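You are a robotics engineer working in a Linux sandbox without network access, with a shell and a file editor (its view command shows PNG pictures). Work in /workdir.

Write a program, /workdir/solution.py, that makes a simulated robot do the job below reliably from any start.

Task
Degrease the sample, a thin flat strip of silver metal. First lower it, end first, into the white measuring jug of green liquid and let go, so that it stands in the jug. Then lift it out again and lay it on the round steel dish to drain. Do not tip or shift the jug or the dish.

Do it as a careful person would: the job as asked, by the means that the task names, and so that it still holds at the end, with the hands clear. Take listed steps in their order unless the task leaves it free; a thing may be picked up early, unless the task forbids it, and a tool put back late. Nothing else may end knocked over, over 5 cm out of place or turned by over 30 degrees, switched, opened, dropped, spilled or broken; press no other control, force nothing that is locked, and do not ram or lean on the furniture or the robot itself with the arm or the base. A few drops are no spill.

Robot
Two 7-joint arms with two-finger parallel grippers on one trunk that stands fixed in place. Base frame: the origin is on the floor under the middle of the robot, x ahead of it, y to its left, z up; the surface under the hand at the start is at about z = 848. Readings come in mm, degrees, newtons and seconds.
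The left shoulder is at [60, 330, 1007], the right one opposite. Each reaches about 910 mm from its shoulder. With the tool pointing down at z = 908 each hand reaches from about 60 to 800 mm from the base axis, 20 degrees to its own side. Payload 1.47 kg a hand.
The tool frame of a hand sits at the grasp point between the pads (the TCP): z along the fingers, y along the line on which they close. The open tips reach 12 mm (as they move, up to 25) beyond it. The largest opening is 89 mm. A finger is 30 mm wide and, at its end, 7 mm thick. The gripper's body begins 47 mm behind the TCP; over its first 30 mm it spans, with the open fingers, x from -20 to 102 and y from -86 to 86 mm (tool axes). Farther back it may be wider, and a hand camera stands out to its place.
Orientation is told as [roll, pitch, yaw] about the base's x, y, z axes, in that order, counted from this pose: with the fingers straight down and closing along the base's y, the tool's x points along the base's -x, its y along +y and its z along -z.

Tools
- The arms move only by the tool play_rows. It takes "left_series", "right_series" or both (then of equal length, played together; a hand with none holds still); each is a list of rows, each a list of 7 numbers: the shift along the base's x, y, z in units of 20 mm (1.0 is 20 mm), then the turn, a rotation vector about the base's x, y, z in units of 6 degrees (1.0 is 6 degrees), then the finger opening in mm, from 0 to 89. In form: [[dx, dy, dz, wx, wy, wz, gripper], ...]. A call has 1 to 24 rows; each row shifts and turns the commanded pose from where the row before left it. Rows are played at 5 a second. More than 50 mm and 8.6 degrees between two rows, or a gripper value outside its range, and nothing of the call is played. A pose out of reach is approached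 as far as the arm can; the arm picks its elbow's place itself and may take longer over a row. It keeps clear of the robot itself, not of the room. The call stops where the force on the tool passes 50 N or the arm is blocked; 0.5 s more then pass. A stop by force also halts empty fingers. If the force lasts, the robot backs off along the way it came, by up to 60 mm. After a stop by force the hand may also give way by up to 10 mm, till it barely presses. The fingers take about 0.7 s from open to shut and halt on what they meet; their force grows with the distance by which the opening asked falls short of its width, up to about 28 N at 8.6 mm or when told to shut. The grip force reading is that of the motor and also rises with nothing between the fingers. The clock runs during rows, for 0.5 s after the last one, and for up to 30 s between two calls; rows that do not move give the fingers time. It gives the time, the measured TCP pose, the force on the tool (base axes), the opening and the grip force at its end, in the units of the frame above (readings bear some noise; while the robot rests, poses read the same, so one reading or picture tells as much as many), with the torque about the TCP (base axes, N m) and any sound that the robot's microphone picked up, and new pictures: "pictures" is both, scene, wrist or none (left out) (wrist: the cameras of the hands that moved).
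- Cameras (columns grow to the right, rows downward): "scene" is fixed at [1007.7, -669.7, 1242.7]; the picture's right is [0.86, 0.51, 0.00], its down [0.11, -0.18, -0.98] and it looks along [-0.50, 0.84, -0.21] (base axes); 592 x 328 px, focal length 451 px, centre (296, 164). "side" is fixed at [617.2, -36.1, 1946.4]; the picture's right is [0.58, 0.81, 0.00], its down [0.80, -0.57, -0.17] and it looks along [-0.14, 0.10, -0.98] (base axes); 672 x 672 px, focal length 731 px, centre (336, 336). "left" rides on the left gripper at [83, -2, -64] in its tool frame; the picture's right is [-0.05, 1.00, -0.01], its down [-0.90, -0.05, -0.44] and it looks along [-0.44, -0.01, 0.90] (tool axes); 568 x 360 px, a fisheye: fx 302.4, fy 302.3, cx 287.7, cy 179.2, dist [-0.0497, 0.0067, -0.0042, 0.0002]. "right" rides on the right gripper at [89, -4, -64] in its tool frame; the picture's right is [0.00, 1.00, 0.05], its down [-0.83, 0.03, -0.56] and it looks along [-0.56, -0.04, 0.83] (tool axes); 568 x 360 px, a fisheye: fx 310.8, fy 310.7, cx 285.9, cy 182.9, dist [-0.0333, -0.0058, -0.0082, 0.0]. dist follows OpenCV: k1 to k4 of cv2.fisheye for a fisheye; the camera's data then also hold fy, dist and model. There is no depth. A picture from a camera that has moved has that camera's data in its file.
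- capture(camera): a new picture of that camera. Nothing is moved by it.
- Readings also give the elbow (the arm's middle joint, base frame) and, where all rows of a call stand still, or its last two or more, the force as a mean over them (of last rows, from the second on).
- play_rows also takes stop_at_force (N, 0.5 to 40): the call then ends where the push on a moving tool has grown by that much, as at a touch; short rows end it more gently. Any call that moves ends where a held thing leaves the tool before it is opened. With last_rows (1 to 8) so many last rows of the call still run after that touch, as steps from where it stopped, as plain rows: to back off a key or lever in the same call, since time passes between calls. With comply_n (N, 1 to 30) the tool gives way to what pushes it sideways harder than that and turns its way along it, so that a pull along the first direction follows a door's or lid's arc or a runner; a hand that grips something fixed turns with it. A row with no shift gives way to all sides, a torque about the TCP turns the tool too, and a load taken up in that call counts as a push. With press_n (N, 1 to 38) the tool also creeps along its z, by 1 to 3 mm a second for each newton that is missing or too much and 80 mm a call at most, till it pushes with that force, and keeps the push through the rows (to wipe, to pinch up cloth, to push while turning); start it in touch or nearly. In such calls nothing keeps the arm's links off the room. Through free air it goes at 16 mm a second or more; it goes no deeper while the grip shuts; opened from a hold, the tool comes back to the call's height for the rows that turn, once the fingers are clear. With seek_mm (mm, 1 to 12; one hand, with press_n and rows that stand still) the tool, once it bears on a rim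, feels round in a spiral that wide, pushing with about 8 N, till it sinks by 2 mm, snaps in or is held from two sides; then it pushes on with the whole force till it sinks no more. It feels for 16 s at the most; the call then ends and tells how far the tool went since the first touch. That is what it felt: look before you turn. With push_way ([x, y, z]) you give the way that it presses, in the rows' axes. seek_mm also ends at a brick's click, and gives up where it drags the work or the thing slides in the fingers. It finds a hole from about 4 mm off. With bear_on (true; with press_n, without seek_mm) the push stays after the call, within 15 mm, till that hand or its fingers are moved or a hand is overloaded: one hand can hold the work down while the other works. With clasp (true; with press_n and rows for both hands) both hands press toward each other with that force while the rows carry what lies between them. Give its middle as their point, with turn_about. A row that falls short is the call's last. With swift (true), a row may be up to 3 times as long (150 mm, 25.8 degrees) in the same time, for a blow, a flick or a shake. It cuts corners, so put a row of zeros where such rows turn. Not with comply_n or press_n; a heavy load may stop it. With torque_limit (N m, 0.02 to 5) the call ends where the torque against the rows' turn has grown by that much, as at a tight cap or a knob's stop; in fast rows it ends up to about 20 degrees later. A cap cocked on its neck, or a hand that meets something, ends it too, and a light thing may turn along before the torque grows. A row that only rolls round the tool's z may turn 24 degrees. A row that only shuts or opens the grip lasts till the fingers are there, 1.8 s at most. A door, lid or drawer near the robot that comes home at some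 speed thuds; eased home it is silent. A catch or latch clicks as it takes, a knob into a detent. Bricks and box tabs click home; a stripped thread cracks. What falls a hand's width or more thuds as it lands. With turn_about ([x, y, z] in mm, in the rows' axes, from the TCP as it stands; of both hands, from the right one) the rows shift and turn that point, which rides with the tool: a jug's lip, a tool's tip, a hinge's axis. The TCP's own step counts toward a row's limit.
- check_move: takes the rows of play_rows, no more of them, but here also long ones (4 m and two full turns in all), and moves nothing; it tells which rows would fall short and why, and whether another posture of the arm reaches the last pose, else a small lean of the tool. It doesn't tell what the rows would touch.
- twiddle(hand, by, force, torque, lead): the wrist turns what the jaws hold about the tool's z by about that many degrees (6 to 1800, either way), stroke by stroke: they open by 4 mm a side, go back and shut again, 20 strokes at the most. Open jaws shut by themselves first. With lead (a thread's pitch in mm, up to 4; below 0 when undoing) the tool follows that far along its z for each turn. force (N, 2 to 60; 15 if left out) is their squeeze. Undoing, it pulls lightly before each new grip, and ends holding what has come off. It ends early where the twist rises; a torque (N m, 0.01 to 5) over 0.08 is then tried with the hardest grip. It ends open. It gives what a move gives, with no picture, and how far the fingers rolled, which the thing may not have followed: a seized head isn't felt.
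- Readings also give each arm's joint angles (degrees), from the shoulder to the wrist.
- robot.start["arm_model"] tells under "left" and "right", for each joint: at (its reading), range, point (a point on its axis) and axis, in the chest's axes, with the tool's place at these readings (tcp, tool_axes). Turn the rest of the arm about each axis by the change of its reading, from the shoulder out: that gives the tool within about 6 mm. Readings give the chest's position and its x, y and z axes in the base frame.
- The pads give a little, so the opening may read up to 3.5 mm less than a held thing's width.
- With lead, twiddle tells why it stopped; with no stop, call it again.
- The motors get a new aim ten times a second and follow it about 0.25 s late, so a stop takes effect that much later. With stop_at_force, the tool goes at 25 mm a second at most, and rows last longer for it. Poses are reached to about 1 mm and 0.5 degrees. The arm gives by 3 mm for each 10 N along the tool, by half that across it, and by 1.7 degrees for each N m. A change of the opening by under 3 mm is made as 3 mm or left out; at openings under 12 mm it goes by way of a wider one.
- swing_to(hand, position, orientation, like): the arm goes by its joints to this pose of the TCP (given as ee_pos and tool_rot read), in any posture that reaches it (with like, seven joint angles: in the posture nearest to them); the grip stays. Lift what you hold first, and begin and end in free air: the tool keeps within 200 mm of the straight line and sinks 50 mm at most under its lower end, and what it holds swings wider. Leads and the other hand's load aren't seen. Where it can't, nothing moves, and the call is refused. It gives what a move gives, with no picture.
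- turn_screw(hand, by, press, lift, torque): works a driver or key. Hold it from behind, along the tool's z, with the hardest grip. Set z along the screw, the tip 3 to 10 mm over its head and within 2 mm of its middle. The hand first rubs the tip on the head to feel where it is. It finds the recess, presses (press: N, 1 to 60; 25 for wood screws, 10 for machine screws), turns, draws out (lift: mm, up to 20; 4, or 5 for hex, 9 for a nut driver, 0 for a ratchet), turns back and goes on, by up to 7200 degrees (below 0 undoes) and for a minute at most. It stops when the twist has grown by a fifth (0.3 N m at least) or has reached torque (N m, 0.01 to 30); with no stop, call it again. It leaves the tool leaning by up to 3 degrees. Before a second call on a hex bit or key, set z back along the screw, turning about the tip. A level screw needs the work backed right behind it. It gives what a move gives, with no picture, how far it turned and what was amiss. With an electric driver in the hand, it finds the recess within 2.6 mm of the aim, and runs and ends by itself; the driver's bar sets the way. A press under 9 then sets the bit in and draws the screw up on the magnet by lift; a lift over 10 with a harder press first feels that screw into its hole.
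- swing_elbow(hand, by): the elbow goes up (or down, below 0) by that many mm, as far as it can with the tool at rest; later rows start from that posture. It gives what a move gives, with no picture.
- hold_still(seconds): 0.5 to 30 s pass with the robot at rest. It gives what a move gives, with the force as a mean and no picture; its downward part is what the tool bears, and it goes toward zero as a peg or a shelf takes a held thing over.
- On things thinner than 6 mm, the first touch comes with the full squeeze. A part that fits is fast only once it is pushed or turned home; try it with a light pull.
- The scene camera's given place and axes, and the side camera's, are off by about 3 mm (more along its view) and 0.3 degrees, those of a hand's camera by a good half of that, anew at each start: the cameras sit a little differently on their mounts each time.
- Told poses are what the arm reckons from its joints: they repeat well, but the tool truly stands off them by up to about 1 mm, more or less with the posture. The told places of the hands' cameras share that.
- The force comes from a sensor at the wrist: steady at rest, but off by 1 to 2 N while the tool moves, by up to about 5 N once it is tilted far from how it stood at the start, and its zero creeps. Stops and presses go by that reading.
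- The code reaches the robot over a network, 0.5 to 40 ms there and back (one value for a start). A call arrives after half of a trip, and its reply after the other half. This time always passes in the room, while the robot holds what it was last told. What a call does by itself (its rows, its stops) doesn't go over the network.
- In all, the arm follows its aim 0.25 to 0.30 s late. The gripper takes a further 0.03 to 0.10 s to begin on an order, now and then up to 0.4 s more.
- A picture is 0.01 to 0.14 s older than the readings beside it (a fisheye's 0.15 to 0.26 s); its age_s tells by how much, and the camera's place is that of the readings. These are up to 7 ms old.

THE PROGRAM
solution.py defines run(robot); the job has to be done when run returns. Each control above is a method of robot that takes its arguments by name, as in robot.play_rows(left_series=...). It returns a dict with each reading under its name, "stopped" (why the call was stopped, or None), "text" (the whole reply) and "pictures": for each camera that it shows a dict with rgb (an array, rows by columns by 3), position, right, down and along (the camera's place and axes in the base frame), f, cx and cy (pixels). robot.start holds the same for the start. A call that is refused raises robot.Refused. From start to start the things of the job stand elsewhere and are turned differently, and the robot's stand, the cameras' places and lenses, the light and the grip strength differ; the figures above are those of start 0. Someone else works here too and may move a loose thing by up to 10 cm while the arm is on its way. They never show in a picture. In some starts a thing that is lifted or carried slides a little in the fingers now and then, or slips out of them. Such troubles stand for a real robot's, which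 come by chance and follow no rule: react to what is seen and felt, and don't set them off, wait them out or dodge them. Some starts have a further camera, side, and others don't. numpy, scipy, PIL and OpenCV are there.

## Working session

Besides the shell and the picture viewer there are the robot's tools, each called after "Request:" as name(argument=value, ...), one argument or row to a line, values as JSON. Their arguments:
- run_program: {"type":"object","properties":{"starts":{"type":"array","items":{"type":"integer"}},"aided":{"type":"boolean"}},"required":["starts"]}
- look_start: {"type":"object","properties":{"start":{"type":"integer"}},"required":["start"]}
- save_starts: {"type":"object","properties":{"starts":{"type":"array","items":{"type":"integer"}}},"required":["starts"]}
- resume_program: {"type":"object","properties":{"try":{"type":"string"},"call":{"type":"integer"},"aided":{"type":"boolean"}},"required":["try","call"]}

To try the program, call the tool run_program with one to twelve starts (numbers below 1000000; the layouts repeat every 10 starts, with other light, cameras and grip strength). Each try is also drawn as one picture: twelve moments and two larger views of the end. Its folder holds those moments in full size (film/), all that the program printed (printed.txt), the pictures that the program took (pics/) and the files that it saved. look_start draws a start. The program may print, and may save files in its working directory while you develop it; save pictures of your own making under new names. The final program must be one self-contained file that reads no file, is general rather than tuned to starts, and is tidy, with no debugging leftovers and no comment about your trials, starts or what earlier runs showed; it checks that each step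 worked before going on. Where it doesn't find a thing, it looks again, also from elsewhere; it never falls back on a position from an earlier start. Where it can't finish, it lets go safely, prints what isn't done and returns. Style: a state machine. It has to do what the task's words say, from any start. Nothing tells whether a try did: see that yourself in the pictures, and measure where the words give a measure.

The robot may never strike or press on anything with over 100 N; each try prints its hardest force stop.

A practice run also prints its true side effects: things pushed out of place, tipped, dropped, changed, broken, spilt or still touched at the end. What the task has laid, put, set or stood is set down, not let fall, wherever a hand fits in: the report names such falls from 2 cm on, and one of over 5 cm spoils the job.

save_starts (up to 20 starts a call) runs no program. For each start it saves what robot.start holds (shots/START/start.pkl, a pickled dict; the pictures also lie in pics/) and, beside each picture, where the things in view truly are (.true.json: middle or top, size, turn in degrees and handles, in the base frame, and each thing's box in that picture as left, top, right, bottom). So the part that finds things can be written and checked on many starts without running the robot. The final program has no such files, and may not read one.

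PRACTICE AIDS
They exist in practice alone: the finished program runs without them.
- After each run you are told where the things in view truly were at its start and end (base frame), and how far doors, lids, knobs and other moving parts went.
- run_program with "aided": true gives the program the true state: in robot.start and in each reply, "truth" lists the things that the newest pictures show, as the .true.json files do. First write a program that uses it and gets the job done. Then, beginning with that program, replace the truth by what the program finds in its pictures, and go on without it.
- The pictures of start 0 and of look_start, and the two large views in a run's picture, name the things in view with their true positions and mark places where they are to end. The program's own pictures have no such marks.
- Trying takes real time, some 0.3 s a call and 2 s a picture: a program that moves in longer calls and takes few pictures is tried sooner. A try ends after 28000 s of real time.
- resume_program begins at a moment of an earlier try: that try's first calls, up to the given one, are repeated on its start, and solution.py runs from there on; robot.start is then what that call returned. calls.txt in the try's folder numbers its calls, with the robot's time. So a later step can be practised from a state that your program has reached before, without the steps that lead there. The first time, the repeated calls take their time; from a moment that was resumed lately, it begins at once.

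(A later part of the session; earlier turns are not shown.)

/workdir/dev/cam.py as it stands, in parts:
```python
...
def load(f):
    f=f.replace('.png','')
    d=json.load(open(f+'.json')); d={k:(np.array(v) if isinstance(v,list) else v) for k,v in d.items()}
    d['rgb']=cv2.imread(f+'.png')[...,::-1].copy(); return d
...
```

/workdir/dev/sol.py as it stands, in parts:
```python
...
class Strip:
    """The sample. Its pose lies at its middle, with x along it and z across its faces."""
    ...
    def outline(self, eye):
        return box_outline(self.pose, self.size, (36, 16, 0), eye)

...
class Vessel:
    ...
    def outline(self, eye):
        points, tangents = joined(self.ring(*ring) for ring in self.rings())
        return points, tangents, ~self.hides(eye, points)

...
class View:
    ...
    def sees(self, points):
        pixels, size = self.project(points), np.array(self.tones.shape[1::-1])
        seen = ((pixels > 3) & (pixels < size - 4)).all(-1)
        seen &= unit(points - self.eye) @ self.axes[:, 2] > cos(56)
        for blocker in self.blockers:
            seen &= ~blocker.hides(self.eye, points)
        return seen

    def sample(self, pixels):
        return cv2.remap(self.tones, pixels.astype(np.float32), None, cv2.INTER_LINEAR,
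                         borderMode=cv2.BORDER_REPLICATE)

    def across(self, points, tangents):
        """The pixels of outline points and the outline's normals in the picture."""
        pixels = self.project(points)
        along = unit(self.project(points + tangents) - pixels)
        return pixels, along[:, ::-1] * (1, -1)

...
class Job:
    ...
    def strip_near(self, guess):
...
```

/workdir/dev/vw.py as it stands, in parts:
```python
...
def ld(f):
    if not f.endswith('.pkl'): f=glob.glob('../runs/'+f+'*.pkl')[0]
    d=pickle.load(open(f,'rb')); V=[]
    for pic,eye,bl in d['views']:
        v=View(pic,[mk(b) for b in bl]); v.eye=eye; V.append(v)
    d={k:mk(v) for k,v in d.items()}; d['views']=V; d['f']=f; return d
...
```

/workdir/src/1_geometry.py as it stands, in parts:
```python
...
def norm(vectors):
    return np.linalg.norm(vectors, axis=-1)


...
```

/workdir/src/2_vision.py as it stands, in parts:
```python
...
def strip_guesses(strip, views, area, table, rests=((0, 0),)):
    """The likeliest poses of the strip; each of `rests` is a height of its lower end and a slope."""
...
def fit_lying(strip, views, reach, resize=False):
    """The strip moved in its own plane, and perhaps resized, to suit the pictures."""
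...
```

```bash
cd /workdir && cat src/5_rig.py src/6_job.py
```

```text
# ---------------------------------------------------------------------------- moving and looking

class Setback(Exception):
    """A step has not worked."""


class Rig:
    """The robot's controls, each with a check that it did what was asked."""

    def __init__(self, robot):
        self.robot = robot
        self.arms = [Arm(name, robot.start) for name in ("left", "right")]
        self.cameras = list(robot.start["pictures"])
        self.table = self.arms[0].shoulder[2] - 160
        self.things = []
        for arm in self.arms:
            if arm.opening > WIDE_OPEN - 1:
                view = View(robot.start["pictures"][arm.name])
                seen = fit(lambda change: OpenFingers(arm.pose @ shift(change)), [2.5] * 3, [view])
                arm.camera_error = place_of(inverse(arm.pose) @ seen.pose)
        self.first_views = [self.view(*named) for named in robot.start["pictures"].items()]

    def view(self, camera, picture):
        view = View(picture)
        for arm in self.arms:
            view.blockers.append(arm.fingers(arm.pose, arm.opening))
            if arm.name == camera:
                view.eye -= arm.pose[:3, :3] @ arm.camera_error
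            else:
                view.blockers += [arm.body(arm.pose), *arm.links()]
        return view

    def look(self, *cameras):
        self.call("hold_still", seconds=0.5)
        return [self.view(name, self.robot.capture(camera=name)["pictures"][name]) for name in cameras]

    def past_load(self, views):
        return [view.behind(*(arm.held(arm.pose) for arm in self.arms if arm.load)) for view in views]

    def call(self, control, **arguments):
        """Runs a control; tells why it was stopped, if it was."""
        try:
            reply = getattr(self.robot, control)(**arguments)
        except self.robot.Refused as refusal:
            raise Setback(f"{control} was refused: {refusal}") from refusal
        for arm in self.arms:
            arm.read(reply)
        for arm in self.arms:
            if arm.load and (arm.opening < arm.load.width - 10 or "left the tool" in str(reply["stopped"])):
                arm.load = None
                raise Setback("the strip has slipped out of the fingers")
        return reply["stopped"]

    def grip(self, arm, opening):
        arm.order = float(opening)
        self.call("play_rows", **{f"{arm.name}_series": [[0.0] * 6 + [arm.order]] * 2})

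    def feel(self, arm, goal, step, force=None):
        """Goes straight toward the goal by `step` a row; tells whether a touch ended the move."""
        way, twist = place_of(goal - arm.pose), turn_between(arm.pose, goal)
        count = int(max(norm(way) / step, norm(twist) / 3)) + 1
        row = [*(way / count / 20).tolist(), *(twist / count / 6).tolist(), arm.order]
        guard = {"stop_at_force": force} if force else {}
        for done in range(0, count, 24):
            if self.call("play_rows", **{f"{arm.name}_series": [row] * min(count - done, 24)}, **guard):
                return True
        if norm(place_of(goal - arm.pose)) > 4 or norm(turn_between(arm.pose, goal)) > 3:
            raise Setback("the hand has fallen short of its goal")
        return False

    def glide(self, arm, goal, step=12, force=None):
        if self.feel(arm, goal, step, force):
            raise Setback("the hand has met something on its way")

    def room(self, arm, pose, obstacles):
        """The least distance of the hand and its load from the things and from the table's clutter."""
        return min(min(part.gaps(obstacles).min(), part.corners()[..., 2].min() - self.table - CLUTTER)
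                   for part in arm.hand(pose))

    def obstacles(self):
        return np.vstack([np.zeros((0, 3)), *(thing.surface() for thing in self.things)])

    def route(self, arm, goal, end, cruise):
        """Postures on the way to the goal that keep the load on a straight course, `cruise` high at least."""
        anchor = arm.load.centre if arm.load else np.zeros(3)
        first, last = carry(arm.pose, anchor), carry(goal, anchor)
        count = int(abs(end - arm.joints).max() / (40 if arm.load else 70)) + 1
        postures = []
        for part in np.linspace(0, 1, count + 1):
            spot, blend = first + part * (last - first), arm.joints + part * (end - arm.joints)
            if 0 < part < 1 or spot[2] < cruise:
                spot[2] = max(spot[2], cruise)
                pose = arm.forward(blend[None])[0][0]
                posture = arm.posture_near(shift(spot - carry(pose, anchor)) @ pose, blend, 0.05)
                postures.append(blend if posture is None else posture)
        return np.array([*postures, end])

    def travel(self, arm, goal, then=None):
        """Swings through free air to the goal, into a posture that also suits the pose `then`."""
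        end = arm.joints
        for pose in (goal,) if then is None else (then, goal):
            end = arm.posture_near(pose, end, 0.003 if end is arm.joints else 0.03)
            if end is None:
                raise Setback("a pose is out of reach")
        obstacles = self.obstacles()
        needed = min(18, *(self.room(arm, pose, obstacles) for pose in (arm.pose, goal))) - 4
        for cruise in self.table + np.arange(0, 420, 30):
            postures = self.route(arm, goal, end, cruise)
            steps = np.linspace([arm.joints, *postures[:-1]], postures, 12).reshape(-1, 7)
            if all(self.room(arm, pose, obstacles) > needed for pose in arm.forward(steps)[0]):
                break
        else:
            raise Setback("there is no free way for the arm")
        for pose, posture in zip([*arm.forward(postures)[0][:-1], goal], postures):
            angles = Rotation.from_matrix(pose[:3, :3] @ TOOL_DOWN).as_euler("xyz", degrees=True)
            if self.call("swing_to", hand=arm.name, position=place_of(pose).tolist(),
                         orientation=angles.tolist(), like=posture.tolist()):
                raise Setback("the arm has met something on its way")

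    def park(self, arm):
        """Takes the hand up and aside, where its camera overlooks the table."""
        pose = arm.aimed(np.array([640, 0, self.table]), 700, -50 * np.sign(arm.shoulder[1]), 48)
        if norm(place_of(pose - arm.pose)) > 20:
            self.travel(arm, pose)

    def make_room_for(self, arm):
        for other in self.arms:
            if other is not arm:
                self.park(other)

    def inspect(self, point, distance):
        """Two views of a point from either side, taken by the arm that does it most easily."""
        obstacles, options = self.obstacles(), []
        arms = [arm for arm in self.arms if arm.load] or self.arms
        for arm, slant, farther in product(arms, range(0, 51, 10), (0, 40, 80, 140)):
            poses = [arm.aimed(point, distance + farther, arm.facing(point), slant, sway) for sway in (-16, 16)]
            poses.sort(key=lambda pose: norm(place_of(pose - arm.pose)))
            if min(self.room(arm, pose, obstacles) for pose in poses) > 25:
                cost = slant / 20 + farther / 40 + norm(place_of(poses[0] - arm.pose)) / 200
                options.append((cost + sum(map(arm.effort, poses)), arm, poses))
        cost, arm, poses = min(options, key=lambda option: option[0], default=(np.inf, None, None))
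        views = []
        if cost < np.inf:
            self.make_room_for(arm)
            for pose in poses:
                self.travel(arm, pose)
                views += self.past_load(self.look(arm.name))
        return views

    def overviews(self):
        """Sets of views of the whole table, and then of its parts from other places."""
        for arm in self.arms:
            if not arm.load:
                self.park(arm)
        yield self.past_load(self.look(*self.cameras))
        for y, x in product((0, -260, 260), (480, 760)):
            if views := self.inspect(np.array([x, y, self.table]), 400):
                yield views


# ---------------------------------------------------------------------------- the job

SURE, STILL_THERE = 0.6, 0.5    # shares of an outline that have to show in the pictures
MOST_SETBACKS, MOST_STATES = 14, 120


class State(Enum):
    SURVEY = auto()
    FIND_VESSELS = auto()
    FIND_STRIP = auto()
    TAKE = auto()
    CHECK_HOLD = auto()
    DIP = auto()
    LAY = auto()
    RECOVER = auto()
    FINISH = auto()
    END = auto()


class Job:
    """The state machine. Each state is a method that returns the next state or raises a Setback."""

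    def __init__(self, robot):
        self.rig = Rig(robot)
        self.arm = self.rig.arms[0]
        self.jug = self.dish = self.planner = self.strip = None
        self.overview = []
        self.free_place = None      # where the strip last lay on the table
        self.left_in = None         # the kind of vessel in which it was last let go on purpose
        self.dipped = self.laid = False
        self.failed_grasps = []

    def run(self):
        state, setbacks = State.SURVEY, 0
        for _ in range(MOST_STATES):
            try:
                state = getattr(self, state.name.lower())()
            except Setback as setback:
                print(f"{state.name}: {setback}")
                setbacks += 1
                state = State.RECOVER if setbacks <= MOST_SETBACKS else State.FINISH
            if state is State.END:
                return
        self.finish()

    # The states

    def survey(self):
        self.overview = self.rig.first_views + next(self.rig.overviews())
        return State.FIND_VESSELS

    def find_vessels(self):
        if not self.jug:
            self.jug = self.find_vessel(Jug, 8)
            self.rig.table = self.jug.foot[2]
            self.note_things()
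        self.dish = self.dish or self.find_vessel(Dish, 1.5)
        self.level(self.rig.table)
        return State.CHECK_HOLD if self.arm.load else State.FIND_STRIP

    def find_strip(self):
        found = next(filter(None, map(self.strip_near, self.strip_places())), None)
        if not found:
            print("The strip is nowhere to be seen.")
            return State.FINISH
        self.strip = found
        self.note_things()
        if self.jug.holds(found):
            self.dipped = self.left_in is Jug
        elif self.dish.holds(found):
            self.laid = self.left_in is Dish
        else:
            self.dipped = False
        return State.FINISH if self.laid else State.TAKE

    def take(self):
        onward = self.planner.lay if self.dipped else self.planner.dip
        move = self.planner.take(self.strip, onward, self.failed_grasps)
        if move.cost == np.inf:
            raise Setback("no hand can take the strip where it is")
        rig, arm, self.arm = self.rig, move.arm, move.arm
        self.approach(move)
        self.failed_grasps.append(move.tool)
        on_table = move.strip.tilt < 3 and move.strip.bottom < rig.table + 8
        if rig.feel(arm, above(move.tool, -7 if on_table else 0), 1.5, force=3):
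            rig.glide(arm, above(arm.pose, 2.6))
        rig.grip(arm, SHUT)
        if abs(arm.opening - move.strip.width + 1) > 3.5:
            raise Setback("the fingers have not closed on the strip's edges")
        self.failed_grasps.clear()
        arm.load, self.left_in = move.strip.at(inverse(move.grasp)), None
        if on_table:
            self.free_place = arm.held(arm.pose)
            self.level(self.free_place.bottom)
        self.note_things()
        clear = above(arm.pose, self.planner.lift(move.strip))
        rig.glide(arm, above(arm.pose, 12), 3)
        rig.glide(arm, clear, 10)
        return State.CHECK_HOLD

    def check_hold(self):
        self.measure_hold()
        if self.strip.tilt > 45 and self.arm.cover() < self.planner.dip_cover(self.strip) - 4:
            self.dipped = False
        return State.LAY if self.dipped else State.DIP

    def dip(self):
        move = self.planner.dip(self.hold())
        if move.cost == np.inf:
            raise Setback("the strip can't be stood in the jug as it is held")
        return self.set_down(move, Jug)

    def lay(self):
        move = self.planner.lay(self.hold())
        if move.cost == np.inf:
            self.dipped = False
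            raise Setback("the strip can't be laid on the dish as it is held")
        return self.set_down(move, Dish)

    def recover(self):
        arm, self.overview = self.arm, []
        if not arm.load and arm.order == SHUT:
            self.rig.grip(arm, self.strip.width + SLACK)
        if self.planner and self.rig.room(arm, arm.pose, self.rig.obstacles()) < 12:
            self.rig.glide(arm, above(arm.pose, self.planner.lift(arm.held(arm.pose)) if arm.load else HOVER))
        self.check_vessels(self.rig.look(*self.rig.cameras))
        return State.FIND_VESSELS

    def finish(self):
        rig, arm = self.rig, self.arm
        with suppress(Setback):
            if arm.load and self.free_place:
                rig.travel(arm, above(self.free_place.pose @ self.hold().grasp, HOVER))
        with suppress(Setback):
            if arm.load:
                rig.feel(arm, above(arm.pose, rig.table - 10 - arm.held(arm.pose).bottom), 2, force=3)
                self.let_go()
        for each in rig.arms:
            with suppress(Setback):
                rig.park(each)
        if self.laid:
            print("Done: the strip has stood in the jug and now lies on the dish.")
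        else:
            print("Not done:" + ("" if self.dipped else " standing the strip in the jug, and"),
                  "laying the strip on the dish.")
        return State.END

    # What the states share

    def note_things(self):
        self.rig.things = [thing for thing in (self.jug, self.dish, None if self.arm.load else self.strip) if thing]

    def past_vessels(self, views):
        return [view.behind(self.jug, self.dish) for view in views]

    def level(self, table):
        """Takes over a better height of the table; the rims stay where they were seen."""
        self.rig.table = table
        for vessel in (self.jug, self.dish):
            vessel.height, vessel.foot[2] = vessel.centre[2] - table, table
        self.planner = Planner(self.rig.arms, self.jug, self.dish)
        self.note_things()

    def overviews(self):
        if self.overview:
            yield self.overview
        yield from self.rig.overviews()

    def find_vessel(self, kind, doubt):
        """Looks closely at the likely places of a vessel; the table's height is known to about `doubt`."""
        for overview in self.overviews():
            for guess in vessel_guesses(kind, overview, self.rig.table):
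                views = self.rig.inspect(guess.centre, 130 + 1.5 * guess.radius)
                found = fit_vessel(guess, views, 6, 6)
                found.foot[2] = np.clip(found.foot[2], self.rig.table - 2 * doubt, self.rig.table + 2 * doubt)
                found = fit_vessel(found, views, 2, min(doubt, 3))
                if support(found.outline, views) > SURE:
                    return fit_handle(found, views + overview) if kind is Jug else found
        raise Setback(f"the {kind.__name__.lower()} is nowhere to be seen")

    def check_vessels(self, views):
        views = self.rig.past_load(views)
        for name, vessel in (("jug", self.jug), ("dish", self.dish)):
            if vessel and support(vessel.outline, views, 2) < STILL_THERE:
                setattr(self, name, None)
                raise Setback(f"the {name} is no longer where it was")

    def strip_places(self):
        if self.strip:
            yield self.strip
        for overview in self.overviews():
            model = self.strip or Strip(np.eye(4))
            yield from strip_guesses(model, self.past_vessels(overview), SEARCH_AREA, self.rig.table)[:2]

    def strip_near(self, guess):
        views = self.past_vessels(self.rig.inspect(guess.centre + 40 * sin(guess.tilt) * Z, 210))
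        for group in strip_candidates(guess, self.jug, self.dish, views) if views else ():
            found = max(group, key=lambda strip: support(strip.outline, views), default=guess)
            if not self.strip:
                found = fit_lying(found, views, 2, resize=True)
            if support(found.outline, views) > SURE:
                return found
        return None

    def approach(self, move):
        """Brings the open fingers down to just over the grasp, watching the strip on the way."""
        rig, arm = self.rig, move.arm
        rig.make_room_for(arm)
        rig.grip(arm, move.strip.width + SLACK)
        rig.travel(arm, above(move.tool, HOVER), move.tool)
        for height in (32, 9):
            if rig.feel(arm, above(move.tool, height), 3, force=5):
                self.failed_grasps.append(move.tool)
                raise Setback("something is in the fingers' way")
            views = self.past_vessels(rig.look(arm.name))
            seen = fit_lying(move.strip, views, 2)
            if support(seen.outline, views) < STILL_THERE or norm(seen.centre - move.strip.centre) > 5:
                raise Setback("the strip is no longer where it was")

    def hold(self):
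        return Move(self.arm, self.strip, inverse(self.arm.load.pose))

    def measure_hold(self):
        """Looks how the strip sits in the fingers; tells how far that is from what was believed."""
        arm = self.arm
        views = self.rig.look(arm.name, *(name for name in self.rig.cameras if name != arm.name))
        believed = arm.held(arm.pose)
        self.strip = fit_held(believed, arm.pose, views[0], self.past_vessels(views[1:]))
        support(self.strip.outline, views)
        arm.load = self.strip.at(inverse(arm.pose) @ self.strip.pose)
        self.check_vessels(views)
        return norm(self.strip.surface() - believed.surface()).max()

    def set_down(self, move, kind):
        """Carries the strip over the vessel, lowers it till it bears, lets go and withdraws."""
        rig, arm = self.rig, self.arm
        rig.travel(arm, above(move.tool, self.jug.centre[2] + 25 - move.strip.bottom), move.tool)
        if self.measure_hold() > 9:
            raise Setback("the strip has slid in the fingers")
        move.grasp = self.hold().grasp
        rig.glide(arm, above(move.tool, place_of(arm.pose - move.tool)[2]), 4)
        rig.glide(arm, above(move.tool, 20), 4, force=5)
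        if not rig.feel(arm, above(move.tool, -10), 1.5, force=2.5):
            raise Setback("the strip has found no support")
        self.left_in = kind
        self.let_go()
        return State.FIND_STRIP

    def let_go(self):
        arm = self.arm
        self.strip, arm.load = arm.held(arm.pose), None
        self.note_things()
        self.rig.grip(arm, self.strip.width + SLACK)
        self.rig.glide(arm, above(arm.pose, HOVER), 8)


def run(robot):
    Job(robot).run()
```

```bash
cd /workdir && cat dev/hooks.py dev/vw.py dev/t5.py dev/ev.sh dev/seg.sh dev/build.sh dev/rel.py; ls runs
```

```text
# ================= DEV HOOKS
import pickle as _pk, time as _tm, functools as _ft, inspect as _in, traceback as _tb
np.set_printoptions(precision=1, suppress=True, linewidth=200)
_T = {}; _S = dict(n=0, t=0, saved=0, job=None)
def _truth():
    out = {}
    for k, t in _T.items():
        c = np.array(t['centre'], float)
        if k == 'jug': c = c - 18 * heading(t['yaw'])
        out[k] = dict(t, c=c)
    return out
class _Robot:
    def __init__(s, r):
        s.r = r; s.start = r.start; s.Refused = r.Refused; s.note(r.start)
    def note(s, rep):
        for t in rep.get('truth', []):
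            k = t['name'].split()[-1]
            if k in _T and k != 'bar' and norm(np.array(t['centre']) - _T[k]['centre']) > 1.5: print('   !! moved', k, _T[k]['centre'], '->', t['centre'])
            _T[k] = t
    def __getattr__(s, name):
        def f(**kw):
            rep = getattr(s.r, name)(**kw); _S['n'] += 1; s.note(rep); _S['t'] = rep.get('time', _S['t'])
            if name in ('play_rows', 'swing_to'):
                h = kw.get('hand') or ('left' if 'left_series' in kw else 'right')
                rel = ''
                if 'bar' in _T:
                    R = Rotation.from_euler('xyz', rep[h + '_tool_rot'], degrees=True).as_matrix() @ TOOL_DOWN
                    b = _T['bar']; rel = f"bar {b['centre']} y{b['yaw']} t{b['tilt']}"
                    if rep[h + '_finger_force'] > 10: rel += f" rel {(np.array(b['centre']) - rep[h + '_ee_pos']) @ R}"
                dq = f"dq {abs(np.array(kw['like']) - rep[h + '_joint angles']).max():.0f}" if 'like' in kw else ''
                print(f"    #{_S['n']} {_S['t']:.0f}s {name[:5]} {h[0]} {np.array(rep[h + '_ee_pos'])} F{np.array(rep[h + '_wrist_force'])} g{rep[h + '_grip_width']}/{rep[h + '_finger_force']} {dq} {rel} {(rep['stopped'] or '')[:70]}")
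            return rep
        return f
def _err(o):
    T = _truth()
    if isinstance(o, Strip):
        s = f"strip {o.centre} az {azimuth_of(o.pose[:3,0]):.1f} tilt {o.tilt:.1f} size {o.size}"
        if 'bar' in T: s += f" ERR {o.centre - T['bar']['c']} (yaw {T['bar']['yaw']} tilt {T['bar']['tilt']})"
        return s
    if isinstance(o, Vessel):
        k = type(o).__name__.lower(); s = f"{k} {o.centre} r {o.radius:.1f} h {o.height:.1f} handle {getattr(o, 'handle', None)}"
        if k in T: s += f" ERR {o.centre - (*T[k]['c'][:2], T[k]['foot_top_z'][1])} yaw {T[k]['yaw']}"
        return s
    return str(o)
def _save(tag, **kw):
    kw['views'] = [(dict(v.picture), v.eye, [(type(b).__name__, vars(b)) for b in v.blockers]) for v in kw['views']]
    for k, v in kw.items():
        if isinstance(v, (Strip, Vessel)): kw[k] = (type(v).__name__, vars(v))
    _S['saved'] += 1
    _pk.dump(dict(kw, truth=_truth()), open(f"v{_S['saved']:02d}_{tag}.pkl", 'wb'))
_support = support
def support(outline, views, slack=1):
    r = _support(outline, views, slack); fr = _in.currentframe().f_back
    if fr.f_code.co_qualname.startswith('Job.') and '<' not in fr.f_code.co_qualname:
        print(f"  SEE {fr.f_code.co_name} v{_S['saved'] + 1:02d} sup {r:.2f} {[round(float(_support(outline, [v], slack)), 2) for v in views]}", _err(outline.__self__))
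        j = _S['job']; _save(fr.f_code.co_name, views=views, thing=outline.__self__, jug=j.jug, dish=j.dish, strip=j.strip, tool=j.arm.pose, load=j.arm.load, arm=j.arm.name, cams=j.rig.cameras)
    return r
def _wrap(f):
    def g(*a, **k):
        r = f(*a, **k); print('  ', f.__name__, _err(r)); return r
    return g
fit_handle = _wrap(fit_handle)
def _state(f):
    @_ft.wraps(f)
    def g(s):
        print(f"== {f.__name__} #{_S['n']} t={_S['t']:.0f} cpu={_tm.process_time():.0f}"); return f(s)
    return g
for _s in State:
    if hasattr(Job, _s.name.lower()): setattr(Job, _s.name.lower(), _state(getattr(Job, _s.name.lower())))
def _plan(f):
    @_ft.wraps(f)
    def g(s, *a, **k):
        m = f(s, *a, **k)
        if _in.currentframe().f_back.f_code.co_qualname.startswith('Job.'):
            z = m.grasp[:3, 2]
            print(f"  PLAN {f.__name__} {m.arm.name} cost {m.cost:.1f} slant {np.degrees(np.arctan2(-z[0], -z[2])):.0f} roll {0 if m.grasp[1,1] > 0 else 180} g {place_of(m.grasp)} az {azimuth_of(m.strip.pose[:3,0]):.0f} rise {np.degrees(np.arcsin(m.strip.pose[2,0])):.1f} tool {place_of(m.tool)}")
        return m
    return g
for _n in ('take', 'dip', 'lay'): setattr(Planner, _n, _plan(getattr(Planner, _n)))
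def run(robot):
    r = _Robot(robot)
    try:
        j = _S['job'] = Job(r)
        print('cams', j.rig.cameras, [a.camera_error for a in j.rig.arms], 'table', _T.get('jug', {}).get('foot_top_z'))
        j.run()
    except Exception:
        print(_tb.format_exc())
    print('END', _S['n'], 'calls', _S['t'], 's cpu', round(_tm.process_time()))
    print('\n' * 2500)
from t2 import *
import sol, glob
np.set_printoptions(precision=1,suppress=True,linewidth=170)
def mk(x):
    if isinstance(x,tuple) and len(x)==2 and isinstance(x[0],str): return getattr(sol,x[0])(**x[1])
    return x
def ld(f):
    if not f.endswith('.pkl'): f=glob.glob('../runs/'+f+'*.pkl')[0]
    d=pickle.load(open(f,'rb')); V=[]
    for pic,eye,bl in d['views']:
        v=View(pic,[mk(b) for b in bl]); v.eye=eye; V.append(v)
    d={k:mk(v) for k,v in d.items()}; d['views']=V; d['f']=f; return d
if __name__=='__main__':
    ims=[]
    for a in sys.argv[3:]:
        f,*ix=a.split(':'); d=ld(f)
        for k,v in enumerate(d['views']):
            if not ix or str(k) in ix[0]: ims.append(draw(v,[d['thing'].outline],float(sys.argv[2]),gamma=.7))
    sheet(ims,'a.png',int(sys.argv[1]))
from t1 import *
np.set_printoptions(precision=1,suppress=True,linewidth=170)
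def desc(m):
    if m.cost==np.inf: return 'INF'
    z=m.grasp[:3,2]; sl=np.degrees(np.arctan2(-z[0],-z[2])); roll=0 if m.grasp[1,1]>0 else 180
    Q=m.arm.postures(m.tool); c=m.arm.strain(Q)
    return f"{m.arm.name} cost {m.cost:.1f} slant {sl:.0f} roll {roll} gx {m.grasp[0,3]:.0f} az {azimuth_of(m.strip.pose[:3,0]):.0f} rise {np.degrees(np.arcsin(m.strip.pose[2,0])):.1f} tooltilt {np.degrees(np.arccos(-m.tool[2,2])):.0f} strain {c.min():.1f} q {Q[c.argmin()].round()}"
def world(i):
    s=pickle.load(open(f'../shots/{i}/start.pkl','rb')); T,j=tr(i); z=T['jug']['foot_top_z'][0]
    arms=[Arm(h,s) for h in('left','right')]
    jug=Jug(np.array([*j[:2],z]),handle=T['jug']['yaw']); dish=Dish(np.array([*T['dish']['centre'][:2],z]))
    strip=Strip(sloped([*T['bar']['centre'][:2],z+3],T['bar']['yaw'],0))
    return arms,jug,dish,strip
if __name__=='__main__':
  for i in range(int(sys.argv[1]),int(sys.argv[2])):
    arms,jug,dish,strip=world(i)
    P=Planner(arms,jug,dish); t=time.time()
    m=P.take(strip,P.dip); print(i,'time',round(time.time()-t,1)); print('  pick',desc(m))
    d=P.dip(m); print('  dip ',desc(d),'gap',P.finger_gap(d).round(1))
    r=P.take(strip.at(standing(strip,jug,azimuth_of(d.strip.pose[:3,0]),12)),P.lay); print('  retr',desc(r),'gap',round(P.finger_gap(r),1))
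    l=P.lay(r); print('  lay ',desc(l))
#!/bin/bash
# events: setbacks with the call number before them
for f in /workdir/runs/$1*/printed.txt; do echo "--- $(basename $(dirname $f)) $(grep -o 'g39.9/[0-9.]*' $f | head -1)"; awk '/^    #/{n=$1} /^[A-Z_]+:|^END|^Done|^Not|^The|Error|!!/{print n, substr($0,1,130)}' $f | head -${2:-14}; done
#!/bin/bash
# seg.sh run from to
awk -v a=$2 -v b=$3 '/^    #/{n=substr($1,2)+0} n>=a && n<=b && NF && !/check_vessels|^== (find_v|recover|check)/' /workdir/runs/$1/printed.txt | sed -e 's/size.*ERR/ERR/' -e 's/\.0\b//g' -e 's/  */ /g' -e 's/stopped in row.*/STOP/' -e 's/\[ /[/g' | cut -c1-150
#!/bin/bash
cd /workdir; cat src/[0-9]_*.py > dev/sol.py
if [ "$1" = dev ]; then cat dev/sol.py dev/hooks.py > solution.py; elif [ "$1" = final ]; then cp dev/sol.py solution.py; fi
import sys,glob,re,numpy as np
for f in sorted(glob.glob(f'/workdir/runs/{sys.argv[1]}*/printed.txt')):
    print('---',f.split('/')[-2]); prev=None; out=''; k=0; n=0
    for l in open(f):
        if l.startswith('=='): st=l.split()[1]
        if not l.startswith('    #'): continue
        m=re.search(r'rel \[(.*?)\]',l); g=re.search(r' g([\d.]+)/([\d.]+)',l); t=re.search(r' t(\d+)',l)
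        w=l.split()
        if m and float(g[1])>20:
            r=np.array(m[1].split(),float); k+=1
            if prev is None: out=f"{w[0]} {w[1]} grip {g[1]}/{g[2]} {r[[0,2]].round()} t{t[1]}"; k=0; prev=r
            elif np.linalg.norm(r-prev)>2.2: out+=f" | +{k} {w[1]} {w[2]} {(r-prev)[[0,2]].round()} t{t[1]}"; prev=r
        elif prev is not None:
            n+=1
            if n<=int(sys.argv[2]): print(out,f"| +{k+1} {w[1]} {w[2]}",'OUT' if float(g[1])<30 else 'rel.',f"t{t[1]}")
            prev=None
002_start0
003_start0
004_start0
005_start0
006_start10
006_start20
006_start30
006_start40
006_start50
006_start60
006_start70
006_start80
007_start100
007_start110
007_start120
007_start30
007_start80
007_start90
008_start22
008_start30
009_start130
009_start131
009_start132
009_start133
009_start134
009_start135
009_start136
009_start137
009_start138
009_start139
```

```bash
cd /workdir/dev && cat t1.py t2.py sheet.py && ls ../runs/009*/ | grep pkl | sed 's/v[0-9]*_//' | sort | uniq -c && grep -h "SEE strip_near" ../runs/009_start13[3469]/printed.txt | sed -e 's/size.*ERR/ERR/' -e 's/  */ /g' | cut -c1-150 | head -40
```

```text
from sol import *
import pickle,json,time,sys
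def tr(i):
    T={}
    import glob
    for f in glob.glob(f'../shots/{i}/pics/*.true.json'):
        for t in json.load(open(f))['things']: T[t['name'].split()[-1]]=t
    j=np.array(T['jug']['centre'])-18*heading(T['jug']['yaw'])
    return T,j
def fing(s,h):
    R=Rotation.from_euler('xyz',s[h+'_tool_rot'],degrees=True).as_matrix()@np.diag([-1,1,-1]); T=shift(s[h+'_ee_pos']); T[:3,:3]=R
    return Boxes(T,np.array([[-17,43,-60],[-17,-90,-60]]),np.array([[17,90,14],[17,-43,14]]))
if __name__=='__main__':
  for i in range(int(sys.argv[1]),int(sys.argv[2])):
    s=pickle.load(open(f'../shots/{i}/start.pkl','rb')); T,j=tr(i); t0=time.time()
    V=[View(s['pictures'][c],[fing(s,c)] if c!='scene' else []) for c in('left','right','scene')]
    z=table_height(V[:2],850); t1=time.time()
    J=vessel_guesses(Jug,V,z); D=vessel_guesses(Dish,V,z); S=strip_guesses(Strip(np.eye(4)),V,z)
    print(i,z-T['jug']['foot_top_z'][0],[int(norm((g.foot-j)[:2])) for g in J],[int(norm((g.foot-T['dish']['centre'])[:2])) for g in D],[int(norm((g.centre-T['bar']['centre'])[:2])) for g in S],round(t1-t0,1),round(time.time()-t1,1))
from t1 import *
from sheet import sheet
def draw(view,outlines,s=3,crop=None,gamma=.5):
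    im=cv2.resize(np.ascontiguousarray(view.picture['rgb'][...,::-1]),None,fx=s,fy=s,interpolation=cv2.INTER_CUBIC)
    im=(255*(im/255)**gamma).astype(np.uint8)
    for o,col in zip(outlines,[(0,255,0),(0,0,255),(255,255,0),(255,0,255)]):
        p,t,f=o(view.eye); f=f&view.sees(p)
        for u in (view.project(p[f])+.5)*s: cv2.circle(im,(int(u[0]),int(u[1])),1,col,-1)
    return im if crop is None else im[int(crop[1]*s):int(crop[3]*s),int(crop[0]*s):int(crop[2]*s)]
class F:
    def __init__(s,T,c): s.T=T; s.c=c
    def outline(s,eye):
        c=s.c
        return joined(box_outline(s.T@shift(c[:3])@shift((0,sg*(44.5+3.5),12.4-20)),(30,7,40),(14,4,14),eye) for sg in(-1,1))
if __name__=='__main__':
  ims=[]
  for i in (0,5,10):
    s=pickle.load(open(f'../shots/{i}/start.pkl','rb'))
    for h in ('left','right'):
        v=View(s['pictures'][h]); T=fing(s,h).pose
        im=draw(v,[F(T,np.zeros(3)).outline],3,(80,200,540,360))
        ims.append(np.hstack([im[:,:450],im[:,-480:]]))
  sheet(ims,'a.png',2)
import sys, cv2, numpy as np
def sheet(files, out, cols, scale=1.0):
    ims=[cv2.imread(f) if isinstance(f,str) else f for f in files]
    ims=[cv2.resize(i,None,fx=scale,fy=scale,interpolation=cv2.INTER_AREA if scale<1 else cv2.INTER_CUBIC) for i in ims]
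    h=max(i.shape[0] for i in ims); w=max(i.shape[1] for i in ims)
    rows=(len(ims)+cols-1)//cols
    S=np.zeros((rows*h,cols*w,3),np.uint8)
    for k,i in enumerate(ims):
        S[k//cols*h:k//cols*h+i.shape[0],k%cols*w:k%cols*w+i.shape[1]]=i
    cv2.imwrite(out,S)
if __name__=='__main__':
    sheet(sys.argv[4:],sys.argv[1],int(sys.argv[2]),float(sys.argv[3]))
    120 approach.pkl
    418 check_vessels.pkl
     21 find_vessel.pkl
    120 measure_hold.pkl
    119 strip_near.pkl
 SEE strip_near v03 sup 0.99 [0.99, 1.0] strip [ 442.1 -157.5 855.2] az 137.4 tilt 0.0 ERR [-0.9 -0.5 -1.8] (yaw -42.0 tilt 0)
 SEE strip_near v08 sup 0.98 [0.98, 0.98] strip [ 440.9 -157.3 856.6] az 139.7 tilt 0.0 ERR [-0.1 -0.3 -0.4] (yaw -40.0 tilt 0)
 SEE strip_near v17 sup 0.76 [0.78, 0.74] strip [ 810.9 -214. 925.9] az 16.8 tilt 79.1 ERR [-1.1 -0. -1.1] (yaw -164.0 tilt 80)
 SEE strip_near v34 sup 0.81 [0.78, 0.83] strip [ 755.6 -215.3 926.2] az 167.9 tilt 79.7 ERR [-0.4 -1.3 -0.8] (yaw -14.0 tilt 80)
 SEE strip_near v39 sup 0.81 [0.84, 0.78] strip [ 754.1 -217.4 926.5] az 167.8 tilt 81.1 ERR [ 0.1 -0.4 -0.5] (yaw -13.0 tilt 82)
 SEE strip_near v43 sup 0.84 [0.81, 0.86] strip [ 795.4 -222.5 919.3] az -8.8 tilt 59.9 ERR [-0.6 -0.5 0.3] (yaw 172.0 tilt 121)
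 SEE strip_near v52 sup 0.86 [0.82, 0.9] strip [ 886.6 -161.5 856.6] az 39.0 tilt 0.0 ERR [ 72.6 53.5 -70.4] (yaw -166.0 tilt 102)
 SEE strip_near v55 sup 0.69 [0.84, 0.53] strip [ 935.8 -123.3 856.6] az 38.2 tilt 0.0 ERR [130.8 64.7 -71.4] (yaw -71.0 tilt 106)
 SEE strip_near v59 sup 0.68 [0.73, 0.63] strip [973. -21. 858.] az 127.1 tilt 0.0 ERR [168. 167. -70.] (yaw -71.0 tilt 106)
 SEE strip_near v62 sup 0.70 [0.65, 0.74] strip [1017.7 5.1 858. ] az 38.6 tilt 0.0 ERR [212.7 193.1 -70. ] (yaw -71.0 tilt 106)
 SEE strip_near v65 sup 0.64 [0.61, 0.67] strip [1057.9 29.3 858. ] az 39.1 tilt 0.0 ERR [252.9 217.3 -70. ] (yaw -71.0 tilt 106)
 SEE strip_near v68 sup 0.63 [0.56, 0.71] strip [932.4 32.5 858. ] az 127.9 tilt 0.0 ERR [127.4 220.5 -70. ] (yaw -71.0 tilt 106)
 SEE strip_near v71 sup 0.60 [0.8, 0.29] strip [915. 136. 858.] az 37.9 tilt 0.0 ERR [110. 324. -70.] (yaw -71.0 tilt 106)
 SEE strip_near v72 sup 0.57 [0.83, 0.37] strip [957.1 110.4 891.6] az -139.8 tilt 12.6 ERR [152.1 298.4 -36.4] (yaw -71.0 tilt 106)
 SEE strip_near v73 sup 0.62 [0.58, 0.65] strip [333.6 -48.5 858. ] az 8.2 tilt 0.0 ERR [-471.4 139.5 -70. ] (yaw -71.0 tilt 106)
 SEE strip_near v77 sup 0.64 [0.76, 0.51] strip [326.4 30.4 858. ] az 158.5 tilt 0.0 ERR [-478.6 218.4 -70. ] (yaw -71.0 tilt 106)
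 SEE strip_near v81 sup 0.67 [0.64, 0.69] strip [348.1 24.6 858. ] az 38.2 tilt 0.0 ERR [-456.9 212.6 -70. ] (yaw -71.0 tilt 106)
 SEE strip_near v85 sup 0.68 [0.6, 0.76] strip [268.6 129.6 858. ] az 128.6 tilt 0.0 ERR [-536.4 317.6 -70. ] (yaw -71.0 tilt 106)
 SEE strip_near v03 sup 0.97 [0.99, 0.96] strip [ 535.4 -274.2 851.5] az 51.6 tilt 0.0 ERR [-0.6 -0.2 -1.5] (yaw 52.0 tilt 0)
 SEE strip_near v07 sup 0.81 [0.69, 0.94] strip [ 605.6 -277.3 854.4] az 52.8 tilt 0.0 ERR [-0.4 1.7 1.4] (yaw 53.0 tilt 0)
 SEE strip_near v24 sup 0.77 [0.77, 0.77] strip [921.3 -50.4 853.9] az 44.3 tilt 0.0 ERR [ 63.3 101.6 -70.1] (yaw 2.0 tilt 81)
 SEE strip_near v27 sup 0.83 [0.83, 0.83] strip [ 859.5 -150.9 924.6] az 4.8 tilt 82.8 ERR [1.5 1.1 0.6] (yaw 2.0 tilt 81)
 SEE strip_near v36 sup 0.82 [0.89, 0.75] strip [ 853.9 -151.8 923.1] az 4.4 tilt 73.6 ERR [1.9 1.2 2.1] (yaw 3.0 tilt 71)
 SEE strip_near v45 sup 0.82 [0.91, 0.74] strip [ 854. -152.8 922.8] az 1.3 tilt 72.1 ERR [1. 0.2 1.8] (yaw 0.0 tilt 71)
 SEE strip_near v54 sup 0.75 [0.74, 0.77] strip [923.4 -48.2 853.9] az 44.0 tilt 0.0 ERR [ 64.4 103.8 -69.1] (yaw 2.0 tilt 77)
 SEE strip_near v57 sup 0.81 [0.82, 0.81] strip [ 857.6 -151.7 921. ] az 2.1 tilt 75.2 ERR [-1.4 0.3 -2. ] (yaw 2.0 tilt 77)
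 SEE strip_near v66 sup 0.80 [0.89, 0.71] strip [ 858.2 -151.9 924.3] az 1.8 tilt 74.1 ERR [0.2 1.1 2.3] (yaw 0.0 tilt 72)
 SEE strip_near v75 sup 0.56 [0.65, 0.47] strip [ 859.5 -150.6 923.9] az 1.3 tilt 78.7 ERR [3.5 1.4 2.9] (yaw 1.0 tilt 70)
 SEE strip_near v76 sup 0.55 [0.73, 0.28] strip [ 751.3 -214.5 902.1] az 49.1 tilt 41.3 ERR [-104.7 -62.5 -18.9] (yaw 1.0 tilt 70)
 SEE strip_near v77 sup 0.63 [0.44, 0.8] strip [1001.2 531.3 853.9] az 135.0 tilt 0.0 ERR [145.2 683.3 -67.1] (yaw 1.0 tilt 70)
 SEE strip_near v80 sup 0.59 [0.7, 0.47] strip [984.2 563.6 853.9] az 134.7 tilt 0.0 ERR [128.2 715.6 -67.1] (yaw 1.0 tilt 70)
 SEE strip_near v81 sup 0.55 [0.54, 0.55] strip [1089.5 492. 883.1] az -56.1 tilt 13.4 ERR [233.5 644. -37.9] (yaw 1.0 tilt 70)
 SEE strip_near v82 sup 0.64 [0.45, 0.81] strip [999.7 532.7 853.9] az 135.1 tilt 0.0 ERR [143.7 684.7 -67.1] (yaw 1.0 tilt 70)
 SEE strip_near v85 sup 0.58 [0.7, 0.45] strip [982.9 564.3 853.9] az 134.5 tilt 0.0 ERR [126.9 716.3 -67.1] (yaw 1.0 tilt 70)
 SEE strip_near v86 sup 0.54 [0.5, 0.57] strip [1089.8 491.6 882.2] az -55.7 tilt 12.6 ERR [233.8 643.6 -38.8] (yaw 1.0 tilt 70)
 SEE strip_near v87 sup 0.60 [0.39, 0.8] strip [1000.4 531.4 853.9] az 134.9 tilt 0.0 ERR [144.4 683.4 -67.1] (yaw 1.0 tilt 70)
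 SEE strip_near v90 sup 0.56 [0.69, 0.41] strip [984.4 563.5 853.9] az 134.3 tilt 0.0 ERR [128.4 715.5 -67.1] (yaw 1.0 tilt 70)
 SEE strip_near v91 sup 0.51 [0.3, 0.73] strip [987.6 493.3 890.3] az -136.5 tilt 25.0 ERR [131.6 645.3 -30.7] (yaw 1.0 tilt 70)
 SEE strip_near v92 sup 0.61 [0.4, 0.79] strip [1000.7 531.6 853.9] az 134.8 tilt 0.0 ERR [144.7 683.6 -67.1] (yaw 1.0 tilt 70)
 SEE strip_near v95 sup 0.57 [0.69, 0.43] strip [984.1 563.3 853.9] az 134.5 tilt 0.0 ERR [128.1 715.3 -67.1] (yaw 1.0 tilt 70)
```

```bash
cd /workdir/dev && bash build.sh && OMP_NUM_THREADS=1 python vw.py 3 1 009_start133/v52 009_start134/v24:0 009_start134/v07 009_start134/v75:1
```

```text
(no output)
```

View /workdir/dev/a.png

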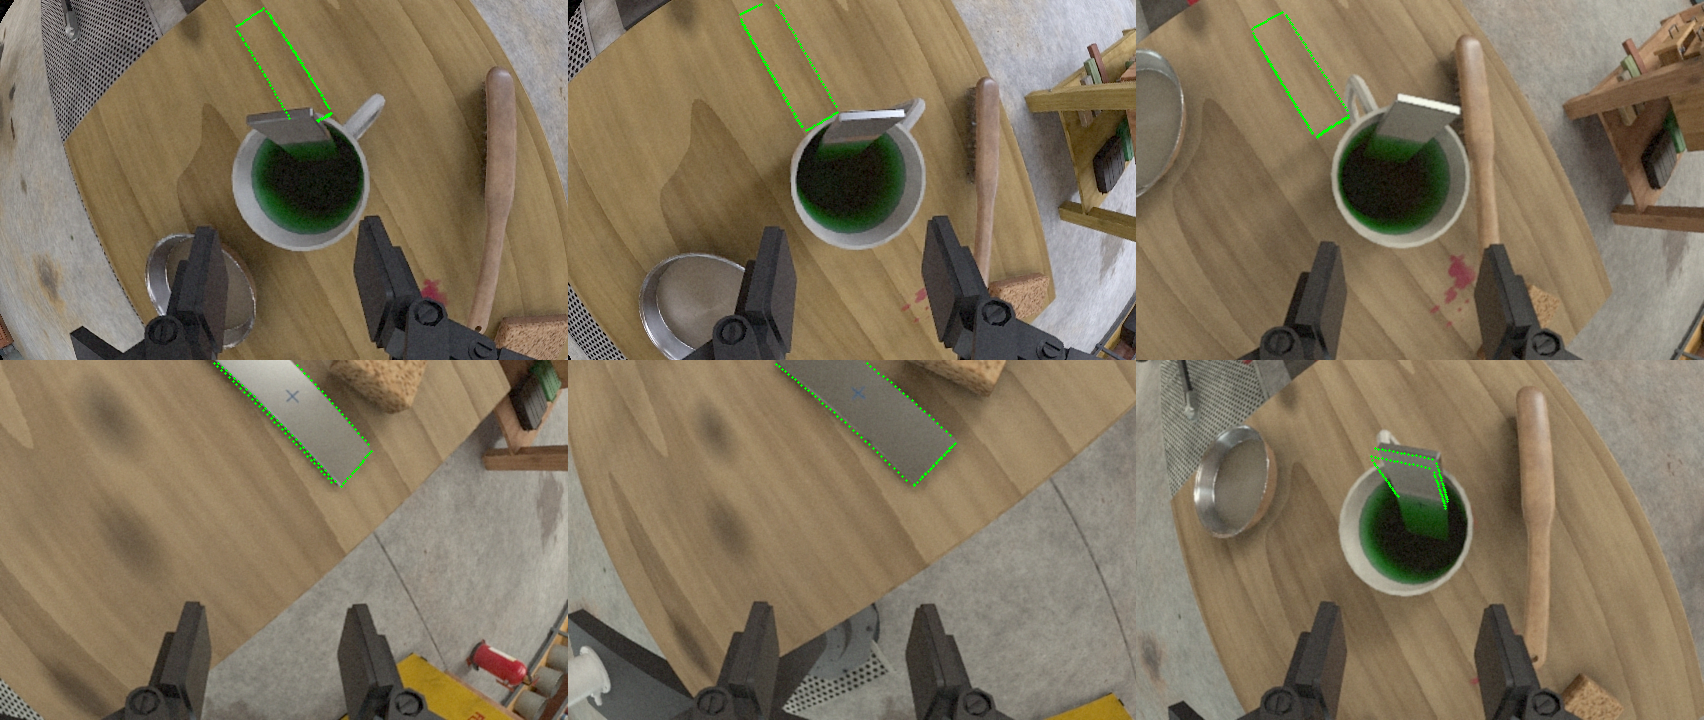

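```bash
cd /workdir/dev && cat > m1.py <<'EOF'
from vw import *
import multiprocessing as mp
def work(f):
    d=ld(f); T=d['truth']['bar']; V=d['views']; jug,dish=d['jug'],d['dish']
    g=d['thing']; out=[]
    if not isinstance(g,Strip): return []
    c=np.mean([v.eye+v.axes[:,2]*(jug.foot[2]-v.eye[2])/v.axes[2,2] for v in V],0)
    area=c[:2,None]+(-200,200); table=jug.foot[2]
    C=[g]+[fit_lying(x,V,3) for x in strip_guesses(g,V,area,table)]
    for s in C: out.append((f,vars(s),float(norm(s.centre-T['c'])),T['tilt']))
    return out
if __name__=='__main__':
    F=sorted(glob.glob('../runs/00[89]*/v*strip_near.pkl'))
    with mp.Pool(2) as p: R=sum(p.map(work,F),[])
    pickle.dump(R,open('cands.pkl','wb')); e=np.array([r[2] for r in R]); print(len(R),(e<4).sum(),(e>15).sum())
EOF
time OMP_NUM_THREADS=1 python m1.py
```

```text
476 83 391
real	1m28.392s
user	2m51.466s
sys	0m0.675s
```

```bash
cd /workdir/dev && cat > m2.py <<'EOF'
from vw import *
R=pickle.load(open('cands.pkl','rb')); cache={}
rows=[]
for f,s,e,tilt in R:
    if f not in cache: cache={f:ld(f)}
    d=cache[f]; s=Strip(**s); per=[]
    for v in d['views']:
        p,t,fa=s.outline(v.eye); seen=fa&v.sees(p)
        if not seen.any(): continue
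        px,n=v.across(p[seen],t[seen])
        line=px[:,None]+np.arange(-12,13)[:,None]*n[:,None]; aside=2*(n[:,::-1]*(1,-1))[:,None]
        tones=sum(v.sample(line+k*aside) for k in(-1,0,1))/3
        edge=np.concatenate([np.full(36,k) for k in range(4)]+[np.full(16,k) for k in range(4,8)])[seen]
        per.append((tones,edge))
    rows.append((f,e,tilt,s.tilt,per))
pickle.dump(rows,open('prof.pkl','wb'))
EOF
OMP_NUM_THREADS=1 python m2.py; cat > m3.py <<'EOF'
from sol import *
import pickle
rows=pickle.load(open('prof.pkl','rb'))
def hits(tones,floor,dead,full,gap=1,sig=3.5):
    step=norm(tones[:,2*gap:]-tones[:,:-2*gap]); ar=gaussian_filter1d(step,sig,axis=1); c=step.shape[1]//2
    e=((step-ar-dead)/(ar+floor))[:,c-1:c+2].max(1)
    return np.clip(e/full,0,1)
def score(per,mode,**k):
    if not per: return 0
    H=np.concatenate([hits(t,**k) for t,e in per]); E=np.concatenate([e for t,e in per])
    base=H.sum()/max(len(H),60)
    return base
def rep(name,fn):
    S=np.array([fn(r[4]) for r in rows]); e=np.array([r[1] for r in rows]); t=np.array([r[3] for r in rows])
    q=lambda x:np.round(np.percentile(x,[0,5,25,50]),2)
    print(name,'lying',q(S[(e<4)&(t<5)]),'dish',q(S[(e<4)&(t>5)&(t<30)]),'stand',q(S[(e<4)&(t>45)]),'neg',np.round(np.percentile(S[e>25],[100,99,95,50]),2))
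for floor,dead,full in [(.06,0,.5),(.06,.02,.4),(.06,.04,.3),(.06,.06,.2),(.15,.02,.3),(.15,.04,.2),(.03,.04,.5),(.03,.06,.4)]:
    rep((floor,dead,full),lambda p:score(p,0,floor=floor,dead=dead,full=full))
EOF
OMP_NUM_THREADS=1 python m3.py
```

```text
(0.06, 0, 0.5) lying [0.81 0.84 0.95 0.98] dish [0.93 0.94 0.97 0.97] stand [0.68 0.68 0.72 0.79] neg [0.86 0.82 0.76 0.51]
(0.06, 0.02, 0.4) lying [0.78 0.79 0.92 0.96] dish [0.91 0.91 0.94 0.95] stand [0.64 0.65 0.69 0.75] neg [0.84 0.8  0.72 0.45]
(0.06, 0.04, 0.3) lying [0.68 0.72 0.89 0.94] dish [0.88 0.89 0.9  0.93] stand [0.59 0.61 0.65 0.72] neg [0.82 0.78 0.7  0.41]
(0.06, 0.06, 0.2) lying [0.57 0.61 0.81 0.87] dish [0.84 0.84 0.85 0.9 ] stand [0.56 0.57 0.62 0.68] neg [0.8  0.76 0.68 0.38]
(0.15, 0.02, 0.3) lying [0.73 0.75 0.89 0.94] dish [0.89 0.89 0.91 0.94] stand [0.62 0.63 0.67 0.73] neg [0.83 0.79 0.72 0.43]
(0.15, 0.04, 0.2) lying [0.67 0.72 0.88 0.93] dish [0.88 0.88 0.89 0.93] stand [0.6  0.61 0.65 0.72] neg [0.83 0.8  0.72 0.41]
(0.03, 0.04, 0.5) lying [0.61 0.68 0.8  0.88] dish [0.86 0.86 0.86 0.91] stand [0.53 0.57 0.6  0.67] neg [0.8  0.68 0.62 0.39]
(0.03, 0.06, 0.4) lying [0.51 0.52 0.7  0.79] dish [0.8  0.8  0.81 0.88] stand [0.49 0.52 0.56 0.63] neg [0.78 0.65 0.59 0.36]
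```

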